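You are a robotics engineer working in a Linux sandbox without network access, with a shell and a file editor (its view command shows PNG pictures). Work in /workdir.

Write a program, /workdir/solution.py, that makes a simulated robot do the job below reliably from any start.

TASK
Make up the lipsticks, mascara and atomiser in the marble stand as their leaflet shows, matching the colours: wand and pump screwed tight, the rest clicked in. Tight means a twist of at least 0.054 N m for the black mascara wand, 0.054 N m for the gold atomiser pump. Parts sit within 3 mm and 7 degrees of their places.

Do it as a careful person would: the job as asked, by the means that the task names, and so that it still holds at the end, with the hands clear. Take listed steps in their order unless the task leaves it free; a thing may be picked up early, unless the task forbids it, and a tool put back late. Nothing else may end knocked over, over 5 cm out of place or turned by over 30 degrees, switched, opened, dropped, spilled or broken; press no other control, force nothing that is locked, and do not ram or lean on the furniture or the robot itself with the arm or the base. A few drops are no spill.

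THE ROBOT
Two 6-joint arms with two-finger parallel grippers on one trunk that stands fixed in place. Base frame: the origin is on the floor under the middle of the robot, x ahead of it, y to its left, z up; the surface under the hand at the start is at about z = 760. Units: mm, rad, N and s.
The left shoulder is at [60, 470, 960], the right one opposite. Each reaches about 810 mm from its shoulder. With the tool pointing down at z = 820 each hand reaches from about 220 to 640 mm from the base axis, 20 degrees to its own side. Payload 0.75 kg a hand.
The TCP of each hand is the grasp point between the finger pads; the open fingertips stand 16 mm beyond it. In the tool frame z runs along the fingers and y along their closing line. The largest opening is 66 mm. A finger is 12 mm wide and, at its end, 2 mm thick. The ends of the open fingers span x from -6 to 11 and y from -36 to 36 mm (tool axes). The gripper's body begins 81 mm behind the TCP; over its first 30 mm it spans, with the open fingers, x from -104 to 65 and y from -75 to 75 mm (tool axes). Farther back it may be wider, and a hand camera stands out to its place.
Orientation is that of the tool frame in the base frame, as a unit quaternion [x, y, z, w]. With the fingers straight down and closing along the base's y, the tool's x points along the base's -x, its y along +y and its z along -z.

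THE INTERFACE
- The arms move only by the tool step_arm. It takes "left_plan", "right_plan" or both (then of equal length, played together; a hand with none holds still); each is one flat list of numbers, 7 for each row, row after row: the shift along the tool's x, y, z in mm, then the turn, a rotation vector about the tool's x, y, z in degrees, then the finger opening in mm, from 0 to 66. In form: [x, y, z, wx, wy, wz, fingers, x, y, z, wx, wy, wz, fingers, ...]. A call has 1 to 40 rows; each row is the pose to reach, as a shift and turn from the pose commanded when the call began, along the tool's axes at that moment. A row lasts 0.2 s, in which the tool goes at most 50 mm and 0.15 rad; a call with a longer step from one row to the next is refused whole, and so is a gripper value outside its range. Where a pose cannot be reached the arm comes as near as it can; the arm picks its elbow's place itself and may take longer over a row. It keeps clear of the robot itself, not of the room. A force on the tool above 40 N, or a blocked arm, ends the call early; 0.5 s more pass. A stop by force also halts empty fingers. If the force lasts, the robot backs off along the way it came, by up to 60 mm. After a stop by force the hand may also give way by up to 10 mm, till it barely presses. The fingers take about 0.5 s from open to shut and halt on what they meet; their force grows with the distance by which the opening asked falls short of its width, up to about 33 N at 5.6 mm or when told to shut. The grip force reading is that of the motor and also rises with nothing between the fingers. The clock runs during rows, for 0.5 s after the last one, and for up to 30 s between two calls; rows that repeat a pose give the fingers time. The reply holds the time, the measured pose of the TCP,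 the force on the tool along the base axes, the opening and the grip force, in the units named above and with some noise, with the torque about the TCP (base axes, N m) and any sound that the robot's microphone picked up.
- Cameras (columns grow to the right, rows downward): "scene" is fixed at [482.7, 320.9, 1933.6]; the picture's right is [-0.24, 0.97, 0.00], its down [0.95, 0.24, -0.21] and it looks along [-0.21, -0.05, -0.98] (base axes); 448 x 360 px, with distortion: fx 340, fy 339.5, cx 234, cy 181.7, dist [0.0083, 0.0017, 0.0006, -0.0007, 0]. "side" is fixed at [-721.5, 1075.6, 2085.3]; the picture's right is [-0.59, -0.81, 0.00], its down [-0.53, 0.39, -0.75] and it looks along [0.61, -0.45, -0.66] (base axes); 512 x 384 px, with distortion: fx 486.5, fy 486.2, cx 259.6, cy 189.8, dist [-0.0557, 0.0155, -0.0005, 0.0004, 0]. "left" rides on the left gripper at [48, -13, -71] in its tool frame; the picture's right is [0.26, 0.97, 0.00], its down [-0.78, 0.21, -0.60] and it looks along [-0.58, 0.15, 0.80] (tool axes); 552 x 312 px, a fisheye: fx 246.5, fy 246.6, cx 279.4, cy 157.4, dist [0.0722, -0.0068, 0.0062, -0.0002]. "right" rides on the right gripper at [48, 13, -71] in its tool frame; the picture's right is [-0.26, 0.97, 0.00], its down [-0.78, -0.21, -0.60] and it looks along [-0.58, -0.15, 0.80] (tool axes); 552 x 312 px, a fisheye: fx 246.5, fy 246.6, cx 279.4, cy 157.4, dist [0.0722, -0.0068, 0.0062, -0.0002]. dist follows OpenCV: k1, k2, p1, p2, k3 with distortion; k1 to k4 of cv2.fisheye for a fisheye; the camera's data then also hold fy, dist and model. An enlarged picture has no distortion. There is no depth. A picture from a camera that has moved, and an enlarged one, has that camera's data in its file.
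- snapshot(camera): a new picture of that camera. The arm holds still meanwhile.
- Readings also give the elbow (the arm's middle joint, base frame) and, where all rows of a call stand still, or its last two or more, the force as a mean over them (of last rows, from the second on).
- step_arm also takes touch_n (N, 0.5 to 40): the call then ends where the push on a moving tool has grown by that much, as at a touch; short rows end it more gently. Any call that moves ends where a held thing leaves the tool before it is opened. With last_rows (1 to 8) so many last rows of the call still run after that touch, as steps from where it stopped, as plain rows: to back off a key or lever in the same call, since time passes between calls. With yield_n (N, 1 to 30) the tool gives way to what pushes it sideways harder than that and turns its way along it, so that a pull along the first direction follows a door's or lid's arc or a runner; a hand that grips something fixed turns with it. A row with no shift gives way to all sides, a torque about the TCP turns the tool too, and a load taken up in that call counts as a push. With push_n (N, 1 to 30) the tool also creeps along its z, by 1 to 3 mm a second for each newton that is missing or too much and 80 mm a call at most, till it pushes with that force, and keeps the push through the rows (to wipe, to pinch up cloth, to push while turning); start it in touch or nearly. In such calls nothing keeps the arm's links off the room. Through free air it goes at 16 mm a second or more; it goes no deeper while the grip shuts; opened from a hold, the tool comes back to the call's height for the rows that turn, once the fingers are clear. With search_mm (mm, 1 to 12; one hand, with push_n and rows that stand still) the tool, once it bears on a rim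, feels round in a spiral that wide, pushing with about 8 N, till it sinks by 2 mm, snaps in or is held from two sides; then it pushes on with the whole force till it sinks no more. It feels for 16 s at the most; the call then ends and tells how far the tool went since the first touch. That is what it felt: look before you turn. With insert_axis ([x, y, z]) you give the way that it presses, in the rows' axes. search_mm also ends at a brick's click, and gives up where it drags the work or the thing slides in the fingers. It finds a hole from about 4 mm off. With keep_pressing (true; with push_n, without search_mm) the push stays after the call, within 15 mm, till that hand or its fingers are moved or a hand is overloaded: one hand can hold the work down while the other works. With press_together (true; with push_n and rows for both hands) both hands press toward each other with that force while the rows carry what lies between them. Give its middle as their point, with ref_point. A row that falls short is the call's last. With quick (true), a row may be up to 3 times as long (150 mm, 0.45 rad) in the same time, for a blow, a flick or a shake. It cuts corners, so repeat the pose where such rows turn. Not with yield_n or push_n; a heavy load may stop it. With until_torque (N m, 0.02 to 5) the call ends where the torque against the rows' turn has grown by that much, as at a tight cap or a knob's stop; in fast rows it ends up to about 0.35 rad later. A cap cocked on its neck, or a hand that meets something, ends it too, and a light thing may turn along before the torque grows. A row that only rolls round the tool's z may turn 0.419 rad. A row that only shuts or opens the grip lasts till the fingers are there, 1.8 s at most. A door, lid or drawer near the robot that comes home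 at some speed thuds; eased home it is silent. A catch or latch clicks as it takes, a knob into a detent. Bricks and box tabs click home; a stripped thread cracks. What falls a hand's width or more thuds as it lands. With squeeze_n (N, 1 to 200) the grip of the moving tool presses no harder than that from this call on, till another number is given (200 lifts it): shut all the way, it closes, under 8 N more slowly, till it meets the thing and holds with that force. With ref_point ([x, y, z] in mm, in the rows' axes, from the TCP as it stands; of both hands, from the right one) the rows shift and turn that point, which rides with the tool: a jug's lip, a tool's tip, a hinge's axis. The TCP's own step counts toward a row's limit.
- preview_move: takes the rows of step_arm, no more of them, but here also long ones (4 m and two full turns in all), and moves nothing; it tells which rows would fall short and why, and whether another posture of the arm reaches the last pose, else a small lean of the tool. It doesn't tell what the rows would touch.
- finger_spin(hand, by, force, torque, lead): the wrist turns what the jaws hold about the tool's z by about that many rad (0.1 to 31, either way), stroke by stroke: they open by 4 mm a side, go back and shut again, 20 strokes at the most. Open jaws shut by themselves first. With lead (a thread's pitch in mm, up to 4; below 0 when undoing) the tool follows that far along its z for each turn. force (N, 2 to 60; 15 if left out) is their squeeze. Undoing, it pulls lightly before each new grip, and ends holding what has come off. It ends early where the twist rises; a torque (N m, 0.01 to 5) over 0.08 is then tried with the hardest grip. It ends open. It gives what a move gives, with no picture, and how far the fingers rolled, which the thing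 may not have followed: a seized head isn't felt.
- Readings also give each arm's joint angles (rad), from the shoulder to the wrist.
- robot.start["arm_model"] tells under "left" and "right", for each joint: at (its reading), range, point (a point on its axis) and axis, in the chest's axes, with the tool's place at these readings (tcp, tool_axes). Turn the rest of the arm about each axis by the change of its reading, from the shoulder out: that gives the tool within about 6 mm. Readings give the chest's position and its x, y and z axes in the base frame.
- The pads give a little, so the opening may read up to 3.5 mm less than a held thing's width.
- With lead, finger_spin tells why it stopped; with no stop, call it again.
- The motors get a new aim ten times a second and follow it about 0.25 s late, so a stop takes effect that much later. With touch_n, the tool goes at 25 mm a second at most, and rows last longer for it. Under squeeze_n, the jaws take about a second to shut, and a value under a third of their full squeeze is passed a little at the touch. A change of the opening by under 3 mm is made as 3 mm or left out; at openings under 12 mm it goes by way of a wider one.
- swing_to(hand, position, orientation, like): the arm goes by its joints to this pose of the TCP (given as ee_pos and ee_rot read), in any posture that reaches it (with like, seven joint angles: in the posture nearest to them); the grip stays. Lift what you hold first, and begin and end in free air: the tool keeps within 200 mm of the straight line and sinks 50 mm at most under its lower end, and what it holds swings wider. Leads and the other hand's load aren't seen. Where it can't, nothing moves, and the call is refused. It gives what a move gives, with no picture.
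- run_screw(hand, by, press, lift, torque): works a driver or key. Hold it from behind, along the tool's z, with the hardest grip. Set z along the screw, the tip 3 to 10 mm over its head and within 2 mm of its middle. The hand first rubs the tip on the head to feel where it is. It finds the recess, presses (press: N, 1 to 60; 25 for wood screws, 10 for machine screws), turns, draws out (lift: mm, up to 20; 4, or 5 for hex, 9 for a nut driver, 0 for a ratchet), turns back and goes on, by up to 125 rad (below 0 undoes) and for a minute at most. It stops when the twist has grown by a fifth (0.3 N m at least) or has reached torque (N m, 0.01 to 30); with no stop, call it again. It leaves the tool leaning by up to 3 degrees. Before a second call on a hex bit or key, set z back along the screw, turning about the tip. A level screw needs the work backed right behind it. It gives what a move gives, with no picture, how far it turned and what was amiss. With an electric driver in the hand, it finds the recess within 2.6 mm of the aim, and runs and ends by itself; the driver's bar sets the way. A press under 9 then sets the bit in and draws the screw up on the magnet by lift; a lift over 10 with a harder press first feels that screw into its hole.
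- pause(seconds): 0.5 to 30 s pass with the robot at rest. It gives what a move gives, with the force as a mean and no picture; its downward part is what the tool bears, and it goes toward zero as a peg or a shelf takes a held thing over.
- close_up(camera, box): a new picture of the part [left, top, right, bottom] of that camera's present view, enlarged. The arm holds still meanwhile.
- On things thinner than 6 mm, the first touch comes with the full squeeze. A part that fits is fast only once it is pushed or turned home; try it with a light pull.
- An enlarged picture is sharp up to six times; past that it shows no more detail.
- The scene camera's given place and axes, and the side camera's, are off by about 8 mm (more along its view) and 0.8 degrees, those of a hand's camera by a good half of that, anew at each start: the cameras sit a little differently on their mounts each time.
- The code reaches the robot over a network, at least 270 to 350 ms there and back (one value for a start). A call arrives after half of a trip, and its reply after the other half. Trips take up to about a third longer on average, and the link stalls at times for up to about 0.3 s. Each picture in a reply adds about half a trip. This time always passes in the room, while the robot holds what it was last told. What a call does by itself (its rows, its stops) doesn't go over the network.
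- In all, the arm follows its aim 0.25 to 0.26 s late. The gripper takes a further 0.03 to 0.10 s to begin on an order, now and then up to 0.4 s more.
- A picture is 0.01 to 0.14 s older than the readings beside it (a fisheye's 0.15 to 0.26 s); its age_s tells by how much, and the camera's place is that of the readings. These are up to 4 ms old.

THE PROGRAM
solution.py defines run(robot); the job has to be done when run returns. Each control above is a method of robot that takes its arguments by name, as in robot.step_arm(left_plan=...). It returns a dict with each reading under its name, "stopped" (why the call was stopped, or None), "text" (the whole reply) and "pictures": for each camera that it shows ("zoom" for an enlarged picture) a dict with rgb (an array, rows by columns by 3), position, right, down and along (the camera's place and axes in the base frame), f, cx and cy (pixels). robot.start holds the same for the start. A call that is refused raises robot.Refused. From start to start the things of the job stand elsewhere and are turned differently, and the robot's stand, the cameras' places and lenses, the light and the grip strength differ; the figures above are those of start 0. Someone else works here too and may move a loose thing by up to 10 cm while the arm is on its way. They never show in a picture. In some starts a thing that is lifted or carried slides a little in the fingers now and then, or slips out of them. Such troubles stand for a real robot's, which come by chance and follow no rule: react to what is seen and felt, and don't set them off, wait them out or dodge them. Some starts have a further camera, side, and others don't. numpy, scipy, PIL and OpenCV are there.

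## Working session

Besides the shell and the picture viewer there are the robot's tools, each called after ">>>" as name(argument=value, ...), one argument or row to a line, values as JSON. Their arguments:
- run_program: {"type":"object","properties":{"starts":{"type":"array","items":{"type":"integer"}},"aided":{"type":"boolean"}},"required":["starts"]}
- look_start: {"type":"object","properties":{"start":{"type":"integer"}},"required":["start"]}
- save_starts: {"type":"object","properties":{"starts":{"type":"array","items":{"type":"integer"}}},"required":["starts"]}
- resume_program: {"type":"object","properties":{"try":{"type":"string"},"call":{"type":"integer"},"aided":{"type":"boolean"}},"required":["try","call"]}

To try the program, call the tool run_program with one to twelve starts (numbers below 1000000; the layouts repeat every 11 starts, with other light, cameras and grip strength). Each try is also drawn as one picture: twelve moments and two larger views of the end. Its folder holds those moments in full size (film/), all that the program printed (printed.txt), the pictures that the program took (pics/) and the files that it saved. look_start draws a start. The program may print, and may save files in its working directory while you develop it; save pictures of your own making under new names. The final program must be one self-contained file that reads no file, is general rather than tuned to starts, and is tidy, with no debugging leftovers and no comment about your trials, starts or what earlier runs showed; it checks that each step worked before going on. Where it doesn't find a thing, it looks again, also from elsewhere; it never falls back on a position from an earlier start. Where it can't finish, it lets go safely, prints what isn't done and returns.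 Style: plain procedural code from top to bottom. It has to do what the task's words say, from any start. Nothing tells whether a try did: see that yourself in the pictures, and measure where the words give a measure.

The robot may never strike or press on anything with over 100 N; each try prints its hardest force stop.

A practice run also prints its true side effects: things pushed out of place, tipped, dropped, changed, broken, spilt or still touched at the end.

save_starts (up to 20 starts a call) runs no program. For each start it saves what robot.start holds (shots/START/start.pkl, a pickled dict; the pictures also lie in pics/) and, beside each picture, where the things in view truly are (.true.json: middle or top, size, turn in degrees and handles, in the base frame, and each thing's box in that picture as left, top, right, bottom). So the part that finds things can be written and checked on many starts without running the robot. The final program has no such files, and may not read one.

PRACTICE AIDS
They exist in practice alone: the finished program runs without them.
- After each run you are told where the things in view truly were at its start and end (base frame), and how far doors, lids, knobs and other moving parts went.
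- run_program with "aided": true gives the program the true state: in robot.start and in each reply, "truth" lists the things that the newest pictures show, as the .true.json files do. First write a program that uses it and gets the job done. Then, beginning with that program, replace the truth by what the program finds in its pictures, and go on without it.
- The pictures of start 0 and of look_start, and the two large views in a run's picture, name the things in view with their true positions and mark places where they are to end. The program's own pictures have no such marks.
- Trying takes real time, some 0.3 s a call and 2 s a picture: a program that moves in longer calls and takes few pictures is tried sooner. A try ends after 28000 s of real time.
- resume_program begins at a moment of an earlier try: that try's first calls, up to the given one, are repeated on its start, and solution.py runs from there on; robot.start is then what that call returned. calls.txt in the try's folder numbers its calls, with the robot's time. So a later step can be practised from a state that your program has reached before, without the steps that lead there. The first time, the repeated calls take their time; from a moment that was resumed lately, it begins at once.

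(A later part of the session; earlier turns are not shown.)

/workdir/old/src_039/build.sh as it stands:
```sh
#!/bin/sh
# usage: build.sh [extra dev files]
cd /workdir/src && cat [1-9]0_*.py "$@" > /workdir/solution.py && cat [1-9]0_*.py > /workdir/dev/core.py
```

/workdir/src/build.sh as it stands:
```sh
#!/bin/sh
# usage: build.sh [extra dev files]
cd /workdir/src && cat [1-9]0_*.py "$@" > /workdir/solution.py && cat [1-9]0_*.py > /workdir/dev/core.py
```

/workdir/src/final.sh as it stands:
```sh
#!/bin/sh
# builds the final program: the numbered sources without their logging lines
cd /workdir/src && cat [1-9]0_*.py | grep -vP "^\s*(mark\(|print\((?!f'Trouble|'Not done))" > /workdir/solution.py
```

```bash
cd /workdir && sed -n 1420,1757p solution.py
```

```text
            plans = [(cost + more + 0.3 * np.abs(first - last).max(), yaw)
                     for cost, yaw, first in slanted_turns(hand, name, pose_of(name), held) for more, _, last in ends]
            if plans:
                return hand, upright((0, 0, 0), min(plans)[1]) @ held
    raise Trouble(f'neither hand reaches both the {name} and its seat')


def screw_tight(name):
    """Turns the part in strokes of the wrist. The light squeeze limits the twist: once it is tight, the fingers slip.

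    It counts as tight when the twist stays well over the one asked for, in a fresh grip too.
    """
    hand, stroke, twists, firm = 'left', 2.8, [0], 0
    arm, width, holder, home = world.arms[hand], width_at(name, THREADED[name]), SEATS[name][0], SEATS[name][2]
    pads = carry(resting(name), (0, 0, THREADED[name]))
    angles = reach_for(hand, pointing(pads + (0, 0, PAD[2]), bearing(hand, pads)), bent=ELBOW_BENT)
    tool = forward(hand, angles)[0]
    tool[:3, 3] = pads - tool[:3, 2] * PAD[2]
    reach_round(hand, name, holder, inverse(pose_of(holder)) @ tool)
    relax(hand)
    friction = np.mean([roll(hand, 0.2) for _ in range(6)])
    for count in range(14):
        roll(hand, arm.angles[5] - stroke / 2)
        grip(hand, 0, squeeze=14 + 4 * max(0, count - 9))
        if abs(arm.gap - width) > 4:
            raise Trouble(f'the {hand} hand missed the {name}')
        for _ in range(12):  # slipping fingers tend to roll off, so they turn but little once the twist has risen
            twists.append(roll(hand, 0.1 if twists[-1] > 1.3 * TIGHT else stroke / 5) - friction)
            firm = firm + 1 if sum(twists[-4:]) / 4 > 1.7 * TIGHT else 0
            if firm % 4 == 1 or arm.gap < width - 3 or arm.angles[5] < 0.2 - stroke / 2:
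                break
        grip(hand, width + 10)
        if firm > 4:
            break
    move(hand, raised(pose_of(hand), 50), speed=10)
    see_seated(hand, name, [(home + 1, 1, .01), (rest_height(name) + 2, 2, .05)])
    if firm > 4 and foot_of(name)[2] < home + 3:
        world.fast.add(name)


def fetch(name):
    if lean_of(pose_of(name)) > 0.5:
        return pick_up(name)
    if name in THREADED:
        hand, held = plan_transfer(name)
        return take(hand, name, held)
    ways = [('left', (seat_tilt(name),)), ('right', (15, 25, 35, 45)), ('left', (15, 25, 35, 45))]
    for hand, tilts in ways[holder_of(name) == 'block':]:
        held = choose_hold(hand, name, tilts)
        if held is not None:
            return take(hand, name, held)
    raise Trouble(f'the {name} is out of reach')


def put_on_table(hand, name):
    """Stands the held part on the table for the left hand to take from above, or lays it down if it cannot stand."""
    held = tool_for(name, np.eye(4))
    part = None if name in THREADED else standing_place(hand, name, held)
    if part is None:
        part = lying_place(hand, name, held)
    if part is None:
        raise Trouble(f'the {hand} hand finds no place for the {name}')
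    set_down(hand, name, part)


def deliver(hand, name):
    """Takes the held part to its seat if this hand can do that as it holds it, and else to the table."""
    held = tool_for(name, np.eye(4))
    tilt = np.degrees(np.arccos(-held[2, 2]))
    if name in THREADED and tilt < 78:
        ends = slanted_turns(hand, name, resting(name), held) or slanted_turns(hand, name, resting(name), held, spare=0)
        if ends:
            costs = [(cost + 0.3 * np.abs(angles - true_angles(hand)).max(), yaw) for cost, yaw, angles in ends]
            return insert(hand, name, min(costs)[1])
    elif hand == 'left' and tilt < seat_tilt(name) + 14:
        turns = seat_turns(name, held) or seat_turns(name, held, ELBOW_LEAST)
        if turns:
            return insert(hand, name, turns[0])
    put_on_table(hand, name)


def advance(name):
    """Does the next step for a part, going by where it is."""
    holder = holder_of(name)
    if holder in HANDS:
        deliver(holder, name)
    elif holder != SEATS[name][0] or foot_of(name)[2] > rest_height(name) + (9 if name in THREADED else 4) or (
            lean_of(pose_of(name)) > 0.12):
        fetch(name)
    elif holder == 'stand':
        world.fast.add(name)
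    elif name in THREADED:
        screw_tight(name)
    else:
        fetch(name)


# ---------------------------------------------------------------- finding what is not where it was

NOWHERE = upright((0, 0, -2000))


def look_toward(hand, place, heading, back, height):
    """Brings an empty hand to where its camera sees a place from this side. Tells whether it could."""
    for distance in range(back, back + 240, 30):
        tool = pointing((*(place - distance * direction(heading))[:2], height), heading)
        if len(group(hand)) == 1 and tool[0, 3] > PLINTH_X and joints_for(hand, tool) is not None and (
                distance == back or len(group(other_hand(hand))) > 1):
            park(other_hand(hand))
            world.arms[hand].opening = WIDEST
            travel(hand, tool)
            return True
    return False


def views_about(place):
    """Pictures of what lies about a place, from one side after the other."""
    for swerve, back, height in ((0, 110, 945), (-0.9, 50, 915), (0.9, 50, 915), (0, -20, 915), (0.4, 150, 925)):
        for hand in HANDS if place[1] > 0 else HANDS[::-1]:
            if look_toward(hand, place, bearing(hand, place) + swerve, back, height):
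                yield take_view(hand)


def bears_out(view, name):
    """Tells whether the view shows the block or the stand about where it is believed to be."""
    before = remember()
    loosen(name, 3, .02)
    if evidence(view, group(name), fit(view, group(name), spread=10)['all'] - 0.15) > 10:
        return True
    recall(before)
    return False


def locate_fixture(name, near):
    """Looks for the block or the stand until a new view bears out where it was last found."""
    for view in views_about(near):
        if bears_out(view, name):
            return
        find_fixture(view, name)
    raise Trouble(f'the {name} is nowhere to be seen')


def suppose(name, holder, local):
    """Takes a part to rest about there, for a picture to bear out."""
    if holder == 'table':
        put(name, holder, local, (.2, .2, .2, .015, .015, .01), length_of(name) / 2)
        loosen(name, 3, .15)
    else:
        put(name, holder, local, (1, 1, 2.5, .02, .02, .03))


def weigh(view, name, guesses):
    """Fits a part to the view from each guess of where it rests. Gives the share and the belief of each."""
    def fitted(spread):
        share = fit(view, [name], spread)[name]
        return 0 if holder_of(name) == 'table' and runs_through(name) else share

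    before, tries = remember(), []
    for holder, local in guesses:
        suppose(name, holder, local)
        near_fixture = room_about(name, pose_of(name)) < girth_of(name) + 6
        ways = [(fitted(4), remember())]
        if lean_of(local) > 0.5 and near_fixture:  # it may be propped up on an edge
            recall(before)
            put(name, holder, raised(local, 5), (4, 2, 2, .15, .2, .3), length_of(name) / 2)
            ways.append((fitted(12) - 0.1, remember()))
        tries.append(best_of(ways))
        recall(before)
    return tries


def table_guesses(view, name, centres, step, apart):
    """The four likeliest ways, so many mm apart, in which the view shows a part stand or lie about these places."""
    stances = [upright((0, 0, 0), yaw) @ lying(name) for yaw in np.radians(range(0, 360, 12))]
    if name not in THREADED:
        stances += [upright((0, 0, 0), yaw) for yaw in np.radians([0] if SHAPES[name][0].round else range(0, 90, 15))]
    guesses, taken = [], []
    for _, pose in search_table(view, name, stances, centres, step):
        ends = ends_of(name, pose)
        if all(np.linalg.norm(ends - other, axis=1).max() > apart for other in taken):
            taken.append(ends)
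            guesses.append(('table', raised(pose, -TABLE_Z)))
    return guesses[:4]


def spot_part(view, name, near, radius):
    """Checks in enlarged pictures what looks like a part within radius of a place, and its pocket or seat if near."""
    homes = [('block', upright(POCKETS[name])), (SEATS[name][0], upright((SEATS[name][1], 0, rest_height(name))))]
    homes = [(holder, local) for holder, local in homes
             if np.linalg.norm((pose_of(holder) @ local)[:2, 3] - near[:2]) < 50]
    grid = np.stack(np.meshgrid(np.arange(TABLE_X + 20, 700, 40), np.arange(-440, 560, 40), TABLE_Z), -1).reshape(-1, 3)
    centres = grid[np.linalg.norm(grid[:, :2] - near[:2], axis=1) < radius]
    guesses = [home for home, (share, _) in zip(homes, weigh(view, name, homes)) if share > 0.3]
    tries = [(0, remember())]
    for holder, local in guesses + table_guesses(view, name, centres, 2, length_of(name) + 15):
        middle = carry(pose_of(holder) @ local, (0, 0, length_of(name) / 2))
        close = close_view(view['hand'], name, middle)
        tries += weigh(close, name, table_guesses(close, name, [middle], 1, 8) if holder == 'table'
                       else [(holder, local)])
        if best_of(tries)[0] > 0.65:
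            break
    share, belief = best_of(tries)
    recall(belief)
    return share > 0.42


def confirm_part(name):
    """Looks at a found part from two more sides, and takes it to rest as suits both pictures best. Tells how well."""
    pose, middle, guesses, sightings = pose_of(name), middle_of(name), [world.places[name]], []
    fallen, on_table, along = lean_of(pose) > 0.5, holder_of(name) == 'table', np.arctan2(pose[1, 2], pose[0, 2])
    centres = np.linspace(*ends_of(name, pose), 1 + 2 * fallen)
    for heading in (along, along + np.pi) if fallen else (-0.9, 0.5):
        hand = next((hand for swerve in (0, 0.4, -0.4, 0.8, -0.8) for back in (110, 60) for hand in HANDS
                     if look_toward(hand, middle, heading + swerve, back, TRAVEL_Z + 20 * (not on_table))), None)
        if hand:
            put(name, 'table', NOWHERE, np.ones(6))
            fit(take_view(hand), scenery(), spread=6)
            sightings.append((close_view(hand, name, middle), remember()))
            guesses += table_guesses(sightings[-1][0], name, centres, 1, 8) if on_table else []
    flip, tries = rigid((0, 0, length_of(name)), (np.pi, 0, 0)), []
    guesses += [(holder, local @ flip) for holder, local in guesses if lean_of(local) > 0.5]
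    for close, belief in sightings:
        recall(belief)
        tries.append(weigh(close, name, guesses))
    if not tries:
        return 0.5
    shares = np.mean([[share for share, _ in row] for row in tries], axis=0)
    recall(tries[-1][shares.argmax()][1])
    return shares.max()


def locate_part(name):
    """Looks for a part from one side after the other, ever farther from where it was, and ever less choosy."""
    near, finds = middle_of(name), [(0.45, world.places[name])]
    for count, view in enumerate(views_about(near)):
        put(name, 'table', NOWHERE, np.ones(6))
        fit(view, scenery(), spread=8)
        if spot_part(view, name, near, 150 + 30 * count):
            finds.append((confirm_part(name), world.places[name]))
        if best_of(finds)[0] > max(0.45, 0.66 - 0.06 * count):
            break
    if best_of(finds)[1] is not world.places[name]:
        suppose(name, *best_of(finds)[1])
    if best_of(finds) is finds[0] and holder_of(name) == 'table':
        raise Trouble(f'the {name} is nowhere to be seen')


def regroup(name, search):
    """After a mishap: draws the hands up, and finds out anew where things are."""
    take_reading(world.robot.pause(seconds=1))
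    for hand, arm in world.arms.items():
        if holder_of(name) == hand and arm.gap < 5:
            lose(name)
        if holder_of(name) != hand:
            grip(hand, arm.gap + 16)
        travel(hand)
    for fixture in FIXTURES:
        locate_fixture(fixture, middle_of(fixture))
    if holder_of(name) == 'table' or search and holder_of(name) not in HANDS and name not in world.fast:
        locate_part(name)


# ---------------------------------------------------------------- the job

LOOKOUTS = {'block': ('right', pointing((370, -95, 965)), pointing((345, -20, 930), 0.5)),
            'stand': ('left', pointing((420, 180, 950)), pointing((380, 110, 920), -0.5))}


def survey():
    """Finds how the cameras sit, where the block and the stand are, and with these how far the joints' readings err."""
    for hand, first, _ in LOOKOUTS.values():
        move(hand, first, speed=30)
    for hand in HANDS:
        views = []
        for opening in (22, 44, 66):
            grip(hand, opening)
            views.append((take_view(hand), world.arms[hand].gap))
        calibrate_mount(hand, views)
    for fixture, (hand, _, _) in LOOKOUTS.items():
        find_fixture(take_view(hand), fixture)
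    for fixture, (hand, first, second) in LOOKOUTS.items():
        park(other_hand(hand))
        travel(hand, second)
        view = take_view(hand)
        if not bears_out(view, fixture):
            find_fixture(view, fixture)
            locate_fixture(fixture, first[:3, 3] + (50, 0, 0))
        elif fixture == 'stand':
            fit(view, scenery(), spread=20)


def attempt(step, *arguments):
    """Does a step and tells whether it worked."""
    try:
        step(*arguments)
    except (Trouble, world.robot.Refused, np.linalg.LinAlgError) as trouble:
        print(f'Trouble: {trouble}')
        return False
    return True


def make_up(name):
    """Takes a part from wherever it is to its seat, going on from what is seen after each mishap."""
    mishaps = []
    for _ in range(25):
        if name in world.fast:
            return
        if not attempt(advance, name):
            mishaps.append(holder_of(name))
            if len(mishaps) > 7 or not any(attempt(regroup, name, len(mishaps) > 1) for _ in range(2)):
                return
            if holder_of(name) in HANDS and mishaps[-3:].count(holder_of(name)) == 2:  # a fresh grip may help
                attempt(put_on_table, holder_of(name), name)


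def free_hands(name):
    """Puts away a part that could not be fitted, and draws the hands back."""
    if holder_of(name) in HANDS:
        attempt(put_on_table, holder_of(name), name)
    for hand, arm in world.arms.items():
        if holder_of(name) == hand:
            put(name, 'table', NOWHERE, np.ones(6))
        attempt(grip, hand, arm.gap + 16)
        attempt(park, hand)


def run(robot):
    set_up(robot)
    if attempt(survey) or attempt(survey):
        for name, (holder, *_) in SEATS.items():
            if holder == 'stand' or holder in world.fast:
                make_up(name)
                if name not in world.fast:
                    free_hands(name)
    for hand in HANDS:
        attempt(park, hand)
    left = [name for name in SEATS if name not in world.fast]
    print('Not done: ' + ', '.join(left) if left else 'All parts are in their places.')
```

```bash
cd /workdir && ls runs | tail -8; ls runs/041* runs/040* | head -60; cat final.sh build.sh 2>/dev/null; ls dev src; for f in dev/t32.py dev/t33.py dev/t34.py; do echo "== $f"; cat $f; done
```

```text
040_start105
040_start106
040_start107
040_start108
040_start109
040_start110
040_start111
041_start107
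runs/040_start100:
calls.txt
film
film.png
pics
printed.txt
solution.py

runs/040_start101:
calls.txt
film
film.png
pics
printed.txt
solution.py

runs/040_start102:
calls.txt
film
film.png
pics
printed.txt
solution.py

runs/040_start103:
calls.txt
film
film.png
pics
printed.txt
solution.py

runs/040_start104:
calls.txt
film
film.png
pics
printed.txt
solution.py

runs/040_start105:
calls.txt
film
film.png
pics
printed.txt
solution.py

runs/040_start106:
calls.txt
film
film.png
pics
printed.txt
solution.py

runs/040_start107:
calls.txt
film
film.png
dev:
a1.py
a2.py
a3.py
a4.py
a5.py
a6.py
a7.py
a8.py
base.py
core.py
dbg.py
e1.py
e2.py
sum.sh
t1.py
t10.py
t11.py
t12.py
t13.py
t14.py
t15.py
t16.py
t17.py
t2.py
t21.py
t22.py
t23.py
t24.py
t24b.py
t25.py
t26.py
t27.py
t28.py
t29.py
t3.py
t30.py
t31.py
t32.py
t33.py
t34.py
t4.py
t5.py
t6.py
t7.py
t8.py
t9.py
tl.py
views_left.pkl
views_right.pkl
vis.py

src:
10_head.py
20_geometry.py
30_shapes.py
40_vision.py
50_motion.py
60_steps.py
70_job.py
build.sh
final.sh
hooks.py
x1.py
x2.py
x3.py
x4.py
x5.py
== dev/t32.py
from core import *
import pickle,re,glob,sys
np.set_printoptions(suppress=True,precision=1,linewidth=200)
for run in sorted(glob.glob('/workdir/runs/039_*')):
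  for name in ('wand','pump'):
    for m in re.finditer(r'== MARK round %s call (\d+)'%name,open(run+'/dbg.txt').read()):
        n,s=pickle.load(open(f'{run}/state_{m.group(1)}.pkl','rb')); vars(world).update(pickle.loads(s))
        tool=pose_of('left'); seat=inverse(seat_pose(name,0))@tool
        tips=[carry(seat@rigid(turn=(0,0,a)),[(x,y,TIP_Z) for x in(-1.2,9) for y in (-19.5,19.5)]) for a in np.linspace(-3,3,30)]
        print(run[-7:],name,'lean',np.degrees(np.arccos(-tool[2,2])).round(1),'pads',carry(seat,(0,0,PAD[2])),'lowest tip',np.min(np.array(tips)[...,2]).round(1),'elbow',true_angles('left')[2].round(2))
== dev/t33.py
import pickle,re,glob,sys,numpy as np
np.set_printoptions(suppress=True,precision=1,linewidth=250)
for run in sorted(sum([glob.glob('/workdir/runs/'+p) for p in sys.argv[1:]],[])):
  try: log=pickle.load(open(run+'/log.pkl','rb'))
  except Exception: continue
  for name in ('pump',):
    for m in re.finditer(r'== MARK round %s call (\d+)'%name,open(run+'/dbg.txt').read()):
        n0=int(m.group(1)); P=[];E=[];T=[]
        for n,k,kw,r in log:
            if n>=n0:
                if k!='step_arm' or (n>n0 and np.abs(kw['left_plan'][-7:-4]).max()>0): break
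                P.append(r['left_ee_pos']);E.append(r['left_joint angles'][3]); T+=[t['tilt'] for t in r.get('truth',[]) or [] if 'flask' in t['name']]
        P=np.array(P)-P[0]
        print(run[-11:],name,len(P),'elbow',E[0],'dz min/med/max',np.percentile(P[:,2],[0,10,50,100]),'side max',np.linalg.norm(P[:,:2],axis=1).max().round(1),'tilt',max(T))
== dev/t34.py
import pickle,re,glob,sys,numpy as np
np.set_printoptions(suppress=True,precision=3,linewidth=250)
run='/workdir/runs/'+sys.argv[1]; log=pickle.load(open(run+'/log.pkl','rb'))
n0=int(re.findall(r'== MARK round pump call (\d+)',open(run+'/dbg.txt').read())[-1])
for n,k,kw,r in log:
    if n0-4<=n<n0+int(sys.argv[2]) and k=='step_arm': print(n,np.round(kw['left_plan'][-7:],1).tolist(),len(kw['left_plan'])//7,r['left_ee_pos'],r['left_finger_gap'],np.array(r['left_joint angles']),r['left_ft_force'])
```

```bash
cd /workdir && cat src/final.sh src/build.sh; cat src/hooks.py; cd dev; python t33.py '039_*' '038_*' '037_*' '036_*' 2>&1 | tail -50; ls ../runs/041_start107; head -c 3000 ../runs/041_start107/printed.txt
```

```text
#!/bin/sh
# builds the final program: the numbered sources without their logging lines
cd /workdir/src && cat [1-9]0_*.py | grep -vP "^\s*(mark\(|print\((?!f'Trouble|'Not done))" > /workdir/solution.py
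#!/bin/sh
# usage: build.sh [extra dev files]
cd /workdir/src && cat [1-9]0_*.py "$@" > /workdir/solution.py && cat [1-9]0_*.py > /workdir/dev/core.py
# ---- development hooks
import pickle, os, time, inspect
np.set_printoptions(suppress=True, linewidth=220, precision=2)
DBG = SimpleNamespace(calls=0, n=0, log=[], truth={}, verbose=True)
import builtins, traceback
def print(*a, **k):
    with open('dbg.txt', 'a') as f: builtins.print(*a, file=f, **k)
class Proxy:
    def __init__(self, robot): self._r = robot; self.start = robot.start; self.Refused = robot.Refused
    def __getattr__(self, k):
        f = getattr(self._r, k)
        def g(**kw):
            r = f(**kw); DBG.calls += 1
            for t in r.get('truth', []) or []:
                o = DBG.truth.get(t['name'])
                if o and any(w in t['name'] for w in ('red ', 'purple ', 'mascara', 'atomiser', 'marble', 'block')) and np.linalg.norm(np.subtract(o['centre'], t['centre'])) > 6 and not any(w in t['name'] for w in getattr(DBG, 'current', '-').split()[-1:]): print('   !!! MOVED #%d' % DBG.calls, t['name'], o['centre'], o['yaw'], '->', t['centre'], t['yaw'], t['tilt'])
                DBG.truth[t['name']] = t
            if 'left_ee_pos' in r: DBG.last = r
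            DBG.log.append((DBG.calls, k, kw, {a: b for a, b in r.items() if a != 'pictures'}))
            if r.get('stopped') or any(w in r['text'] for w in ('click', 'thud', 'crack', 'sound', 'hear')): print('   #%d %s TEXT' % (DBG.calls, k), [l[:110] for l in r['text'].split('\n') if not l.startswith(('left_', 'right_', 'chest', 'clock', 'left joints', 'right joints'))])
            return r
        return g
def draw(view, names, k=2):
    e = expected_edges(view, names)
    im = cv2.resize(view['rgb'][:, :, ::-1], None, fx=k, fy=k, interpolation=cv2.INTER_CUBIC)
    if len(e.pixels):
        off, st = find_edges(view, e.pixels, e.normals, 1.5 * view['zoom'])
        for uv, r, s in zip(e.pixels, off, st):
            cv2.circle(im, tuple(np.round(((uv + .5) * k - .5) * 16).astype(int).tolist()), 14, (0, 255, 0) if abs(r) < 0.6 * view['zoom'] and s > 2.5 else (255, 0, 255), -1, cv2.LINE_AA, 4)
    return im
def state():
    return pickle.dumps({k: v for k, v in vars(world).items() if k != 'robot'})
_fit = fit
def fit(view, names, *a, **kw):
    DBG.n += 1
    os.makedirs('fits', exist_ok=True)
    pickle.dump((state(), {k: v for k, v in view.items() if k not in ('smooth', 'rgb')}, cv2.imencode('.png', view['rgb'])[1], names, a, kw, dict(DBG.truth)), open(f'fits/{DBG.n:03d}.pkl', 'wb'))
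    before = inverse(pose_of(view['hand'])) @ pose_of(names[-1])
    s = _fit(view, names, *a, **kw)
    d = inverse(before) @ inverse(pose_of(view['hand'])) @ pose_of(names[-1])
    print(f'  fit {DBG.n} #{DBG.calls} {view["hand"]} z{view["zoom"]:.1f} {names[-1]}({len(names)}) all {s["all"]:.2f} own {s[names[-1]]:.2f} B {s.get("block",-1):.2f} S {s.get("stand",-1):.2f} moved', d[:3, 3], np.degrees(turn_of(d)))
    cv2.imwrite(f'fits/{DBG.n:03d}.jpg', draw(view, names, 2 if view['zoom'] < 1.1 else 1.3))
    return s
_run_path = run_path
def run_path(hand, path, *a, **options):
    q0 = true_angles(hand); r = _run_path(hand, path, *a, **options)
    if DBG.verbose: print(f'    #{DBG.calls} {hand} rows {len(path)} dq', np.round((path[-1] - q0) * 1000).astype(int), 'err', np.round((true_angles(hand) - path[-1]) * 1000).astype(int), difference(pose_of(hand), forward(hand, path[-1])[0])[:3].round(1), 'F', DBG.last[hand + '_ft_force'])
    return r
def truth_of(name):
    ws = {'teal cover': ['atomiser', 'cover']}.get(name, name.split())
    return [(t['centre'], t['tilt']) for n, t in DBG.truth.items() if all(w in n for w in ws)][:1]
def versus(name, ref):
    a, b = truth_of(name), truth_of(ref)
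    return ('belief', (middle_of(name) - middle_of(ref)).round(1), np.degrees(lean_of(pose_of(name))).round(1), 'truth', np.subtract(a[0][0], b[0][0]), a[0][1], b[0][1]) if a and b else ()
def mark(tag):
    pickle.dump((DBG.calls, state()), open(f'state_{DBG.calls}.pkl', 'wb')); print('== MARK', tag, 'call', DBG.calls, *([(1000 * a.friction).round(1) for a in world.arms.values()] if 'done' in tag else []))
def restore(robot, path):
    DBG.calls, s = pickle.load(open('/workdir/runs/' + path, 'rb')); vars(world).update(pickle.loads(s)); world.robot = robot; world.heard = []; world.fast = getattr(world, "fast", set())
    for h in HANDS: world.arms[h].lens = {k: v for k, v in pickle.load(open('/workdir/shots/0/start.pkl', 'rb'))['pictures'][h].items()} if not hasattr(world.arms[h], 'lens') else world.arms[h].lens
_run = run
_make_up = make_up
def make_up(name):
    DBG.current = name; _make_up(name)
def run(robot):
    DBG.verbose = False
    try: experiment(Proxy(robot))
    except Exception as e: print(traceback.format_exc()); builtins.print('EXC', repr(e))
    finally: pickle.dump(DBG.log, open('log.pkl', 'wb'))
037_start39 pump 67 elbow 1.011 dz min/med/max [-0.2  0.2  1.1  3. ] side max 3.9 tilt 2
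037_start42 pump 69 elbow 1.354 dz min/med/max [0.  0.4 0.7 4. ] side max 10.3 tilt 8
037_start42 pump 12 elbow 1.351 dz min/med/max [0.  0.1 0.4 2.2] side max 9.2 tilt 9
037_start42 pump 13 elbow 1.346 dz min/med/max [-0.1  0.   0.6  1.8] side max 2.4 tilt 1
037_start44 pump 67 elbow 1.21 dz min/med/max [0.  0.7 2.  2.4] side max 2.5 tilt 2
037_start45 pump 67 elbow 0.897 dz min/med/max [-2.3 -1.4 -0.1  1.4] side max 3.0 tilt 3
037_start46 pump 68 elbow 0.995 dz min/med/max [-1.1 -0.5  0.   3.7] side max 5.2 tilt 7
037_start47 pump 68 elbow 1.012 dz min/med/max [-0.1  0.4  1.4  3. ] side max 3.1 tilt 5
037_start50 pump 63 elbow 1.018 dz min/med/max [0.  0.6 1.7 3.4] side max 1.7 tilt 2
037_start51 pump 68 elbow 1.025 dz min/med/max [0.  0.5 1.2 2.2] side max 1.5 tilt 1
037_start52 pump 67 elbow 0.623 dz min/med/max [-4.2 -3.   0.2  3.1] side max 2.4 tilt 4
037_start54 pump 67 elbow 1.143 dz min/med/max [-0.2  1.   1.6  2.6] side max 5.8 tilt 4
038_start42 pump 65 elbow 1.353 dz min/med/max [-0.1  0.3  1.1  1.5] side max 2.8 tilt 1
038_start55 pump 66 elbow 1.203 dz min/med/max [-1.   0.1  1.3  2.9] side max 2.4 tilt 2
038_start56 pump 64 elbow 0.899 dz min/med/max [0.  0.9 1.9 2.6] side max 1.7 tilt 1
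038_start57 pump 68 elbow 1.004 dz min/med/max [0.  0.6 1.1 2. ] side max 3.0 tilt 2
038_start58 pump 66 elbow 1.011 dz min/med/max [-0.1  0.1  0.4  1.2] side max 3.2 tilt 1
038_start58 pump 13 elbow 1.012 dz min/med/max [0.  0.  0.2 0.6] side max 1.1 tilt 0
038_start59 pump 64 elbow 0.867 dz min/med/max [-0.4  0.5  3.4  5. ] side max 2.8 tilt 2
038_start60 pump 65 elbow 1.044 dz min/med/max [-0.7 -0.1  0.6  2.5] side max 3.1 tilt 5
038_start61 pump 66 elbow 1.023 dz min/med/max [-0.1  0.8  2.   3.6] side max 1.9 tilt 1
038_start62 pump 66 elbow 1.005 dz min/med/max [0.  1.  3.3 5.1] side max 2.7 tilt 3
038_start63 pump 9 elbow 0.689 dz min/med/max [-2.2 -2.  -1.4  1.2] side max 3.8 tilt 1
038_start63 pump 66 elbow 0.651 dz min/med/max [-2.3  0.1  3.2  6.6] side max 5.6 tilt 6
038_start64 pump 64 elbow 1.333 dz min/med/max [-0.3  0.1  1.2  2. ] side max 1.6 tilt 2
038_start65 pump 67 elbow 1.145 dz min/med/max [0.  1.3 2.4 3.4] side max 1.7 tilt 2
039_start66 pump 72 elbow 1.21 dz min/med/max [-0.9 -0.5  0.1  0.8] side max 1.9 tilt 3
039_start67 pump 71 elbow 0.906 dz min/med/max [0.  0.7 1.9 3.1] side max 2.0 tilt 3
039_start68 pump 72 elbow 0.986 dz min/med/max [-1.2 -1.  -0.5  0.6] side max 1.6 tilt 2
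039_start69 pump 71 elbow 1.011 dz min/med/max [-1.4 -0.6  1.2  2.3] side max 2.5 tilt 2
039_start70 pump 71 elbow 0.866 dz min/med/max [-1.   0.4  1.2  3.6] side max 1.8 tilt 1
039_start71 pump 71 elbow 1.042 dz min/med/max [-1.2 -0.8  1.2  2.5] side max 2.2 tilt 2
039_start72 pump 71 elbow 1.068 dz min/med/max [-2.9 -0.4  2.   3.7] side max 1.7 tilt 2
039_start73 pump 70 elbow 1.012 dz min/med/max [-0.6 -0.3  0.1  1. ] side max 2.6 tilt 1
039_start74 pump 71 elbow 0.66 dz min/med/max [-0.4  0.9  3.2  6.2] side max 4.9 tilt 5
039_start75 pump 75 elbow 1.354 dz min/med/max [0.  0.5 1.1 1.7] side max 1.6 tilt 2
039_start76 pump 75 elbow 1.136 dz min/med/max [-0.8 -0.3  1.8  3.2] side max 2.4 tilt 2
039_start77 pump 71 elbow 1.211 dz min/med/max [0.  0.7 1.4 1.7] side max 2.6 tilt 1
calls.txt
film
film.png
pics
printed.txt
solution.py
start [518.6, 93.1, 841.9] 35.0 0.0 [-0.8, 1.0, -1.1] [-0.03, -0.11, 0.06] [0.698, 1.025, 0.0, 0.623, -0.031, 1.459, 0.005] None [('flask', [518.0, 91.0, 803.0], -66.0, 0), (' pump', [518.0, 91.0, 823.0], -116.0, 0)]
0 [518.2, 93.3, 838.5] 35.0 0.0 [11.6, -9.7, 0.0] [0.11, 0.05, 0.08] [0.698, 1.023, 0.0, 0.641, -0.03, 1.442, -0.187] None [('flask', [518.0, 91.0, 803.0], -66.0, 0), (' pump', [518.0, 91.0, 823.0], -116.0, 0)]
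1 [517.9, 93.8, 838.2] 35.0 0.1 [10.6, -9.7, -1.7] [0.05, 0.06, 0.07] [0.698, 1.023, 0.0, 0.642, -0.031, 1.443, -0.386] None [('flask', [518.0, 91.0, 803.0], -66.0, 0), (' pump', [518.0, 91.0, 823.0], -116.0, 0)]
2 [518.3, 93.9, 839.1] 35.0 0.0 [2.0, -2.0, -1.6] [-0.03, 0.02, 0.09] [0.698, 1.023, 0.0, 0.639, -0.031, 1.447, -0.583] None [('flask', [518.0, 91.0, 803.0], -66.0, 0), (' pump', [518.0, 91.0, 823.0], -116.0, 0)]
3 [518.6, 94.0, 839.5] 35.0 0.1 [4.5, -4.0, -0.8] [0.01, 0.06, 0.1] [0.698, 1.023, 0.0, 0.637, -0.033, 1.447, -0.785] None [('flask', [518.0, 91.0, 803.0], -66.0, 0), (' pump', [518.0, 91.0, 823.0], -116.0, 0)]
4 [517.7, 94.6, 836.2] 35.0 0.7 [12.3, -10.8, -1.1] [0.04, 0.08, 0.09] [0.698, 1.019, 0.0, 0.653, -0.031, 1.435, -0.981] None [('flask', [518.0, 91.0, 803.0], -67.0, 1), (' pump', [518.0, 91.0, 823.0], -118.0, 1)]
5 [518.6, 96.4, 837.8] 35.0 0.1 [-4.2, 4.1, -2.0] [-0.01, -0.04, 0.03] [0.695, 1.021, 0.0, 0.644, -0.033, 1.447, -1.183] None [('flask', [518.0, 90.0, 804.0], -67.0, 3), (' pump', [517.0, 89.0, 823.0], -117.0, 3)]
0 [519.9, 98.9, 838.5] 35.6 1.8 [4.6, -2.5, -1.6] [0.02, -0.1, -0.19] [0.691, 1.019, 0.0, 0.646, -0.035, 1.45, -0.977] None [('flask', [518.0, 90.0, 804.0], -66.0, 4), (' pump', [519.0, 89.0, 823.0], -116.0, 4)]
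-1 [520.1, 102.7, 838.2] 35.6 2.5 [6.0, -3.0, 3.9] [0.08, 0.08, -0.25] [0.686, 1.018, 0.0, 0.651, -0.037, 1.457, -0.754] None [('flask', [518.0, 90.0, 804.0], -66.0, 4), (' pump', [519.0, 89.0, 823.0], -116.0, 4)]
-2 [519.8, 105.1, 838.4] 35.6 1.6 [5.5, -2.1, 4.1] [0.06, 0.18, -0.26] [0.684, 1.014, 0.0, 0.656, -0.038, 1.461, -0.529] None [('flask', [520.0, 89.0, 804.0], -66.0, 4), (' pump', [520.0, 88.0, 823.0], -116.0, 4)]
-3 [519.2, 106.6, 838.7] 35.0 0.6 [3.1, 1.0, 5.2] [0.08, 0.27, -0.3] [0.682, 1.007, 0.0, 0.668, -0.04, 1.457, -0.304] None [('flask', [521.0, 87.0, 804.0], -66.0, 4), (' pump', [522.0, 86.0, 823.0], -116.0, 4)]
-4 [520.4, 105.1, 838.9] 34.7 0.0 [0.0, 1.4, 1.3] [0.08, 0.03, -0.23] [0.682, 1.007, 0.0, 0.668, -0.038, 1.447, -0.075] None [('flask', [526.0, 83.0, 804.0], -65.0, 4), (' pump', [527.0, 82.0, 823.0], -115.0, 4)]
-5 [518.6, 105.5, 839.1] 34.4 0.0 [-9.0, 9.6, -0.4] [0.01, -0.04, -0.22] [0.682, 1.005, 0.0, 0.67, -0.035, 1.456, 0.159] None [('flask', [528.0, 82.0, 804.0], -64.0, 4), (' pump', [529.0, 81.0, 823.0], -114.0, 4)]
-6 [517.1, 105.1, 839.4] 34.4 0.1 [-5.7, 6.1, 5.4] [-0.01, 0.16, -0.46] [0.686, 1.005, 0.0, 0.67, -0.033, 1.459, 0.372] None [('flask', [530.0, 81.0, 804.0], -64.0, 4), (' pump', [531.0, 80.0, 824.0], -114.0, 4)]
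-7 [517.8, 105.2
```

```bash
cd /workdir && grep -n "def screw_tight" -A45 src/60_steps.py src/70_job.py | head -80; cat /tmp/ed.py
```

```text
src/60_steps.py:498:def screw_tight(name):
src/60_steps.py-499-    """Turns the part in strokes of the wrist. The light squeeze limits the twist: once it is tight, the fingers slip.
src/60_steps.py-500-
src/60_steps.py-501-    It counts as tight when the twist stays well over the one asked for, in a fresh grip too.
src/60_steps.py-502-    """
src/60_steps.py-503-    hand, stroke, twists, firm = 'left', 2.8, [0], 0
src/60_steps.py-504-    arm, width, holder, home = world.arms[hand], width_at(name, THREADED[name]), SEATS[name][0], SEATS[name][2]
src/60_steps.py-505-    pads = carry(resting(name), (0, 0, THREADED[name]))
src/60_steps.py-506-    angles = reach_for(hand, pointing(pads + (0, 0, PAD[2]), bearing(hand, pads)), bent=ELBOW_BENT)
src/60_steps.py-507-    tool = forward(hand, angles)[0]
src/60_steps.py-508-    tool[:3, 3] = pads - tool[:3, 2] * PAD[2]
src/60_steps.py-509-    reach_round(hand, name, holder, inverse(pose_of(holder)) @ tool)
src/60_steps.py-510-    relax(hand)
src/60_steps.py-511-    mark('round ' + name)
src/60_steps.py-512-    friction = np.mean([roll(hand, 0.2) for _ in range(6)])
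src/60_steps.py-513-    for count in range(14):
src/60_steps.py-514-        roll(hand, arm.angles[5] - stroke / 2)
src/60_steps.py-515-        grip(hand, 0, squeeze=14 + 4 * max(0, count - 9))
src/60_steps.py-516-        if abs(arm.gap - width) > 4:
src/60_steps.py-517-            raise Trouble(f'the {hand} hand missed the {name}')
src/60_steps.py-518-        for _ in range(12):  # slipping fingers tend to roll off, so they turn but little once the twist has risen
src/60_steps.py-519-            twists.append(roll(hand, 0.1 if twists[-1] > 1.3 * TIGHT else stroke / 5) - friction)
src/60_steps.py-520-            firm = firm + 1 if sum(twists[-4:]) / 4 > 1.7 * TIGHT else 0
src/60_steps.py-521-            if firm % 4 == 1 or arm.gap < width - 3 or arm.angles[5] < 0.2 - stroke / 2:
src/60_steps.py-522-                break
src/60_steps.py-523-        grip(hand, width + 10)
src/60_steps.py-524-        print('  stroke', count, round(friction, 3), np.round(twists[-5:], 2), arm.gap, truth_of(name))
src/60_steps.py-525-        if firm > 4:
src/60_steps.py-526-            break
src/60_steps.py-527-    move(hand, raised(pose_of(hand), 50), speed=10)
src/60_steps.py-528-    see_seated(hand, name, [(home + 1, 1, .01), (rest_height(name) + 2, 2, .05)])
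src/60_steps.py-529-    if firm > 4 and foot_of(name)[2] < home + 3:
src/60_steps.py-530-        world.fast.add(name)
src/60_steps.py-531-
src/60_steps.py-532-
src/60_steps.py-533-def fetch(name):
src/60_steps.py-534-    if lean_of(pose_of(name)) > 0.5:
src/60_steps.py-535-        return pick_up(name)
src/60_steps.py-536-    if name in THREADED:
src/60_steps.py-537-        hand, held = plan_transfer(name)
src/60_steps.py-538-        return take(hand, name, held)
src/60_steps.py-539-    ways = [('left', (seat_tilt(name),)), ('right', (15, 25, 35, 45)), ('left', (15, 25, 35, 45))]
src/60_steps.py-540-    for hand, tilts in ways[holder_of(name) == 'block':]:
src/60_steps.py-541-        held = choose_hold(hand, name, tilts)
src/60_steps.py-542-        if held is not None:
src/60_steps.py-543-            return take(hand, name, held)
def sub(s, a, b, count=1):
    assert a in s, a
    return s.replace(a, b) if count == 0 else s.replace(a, b, count)
def between(s, a, b, new):
    i = s.index(a); j = s.index(b, i); return s[:i] + new + s[j:]
```

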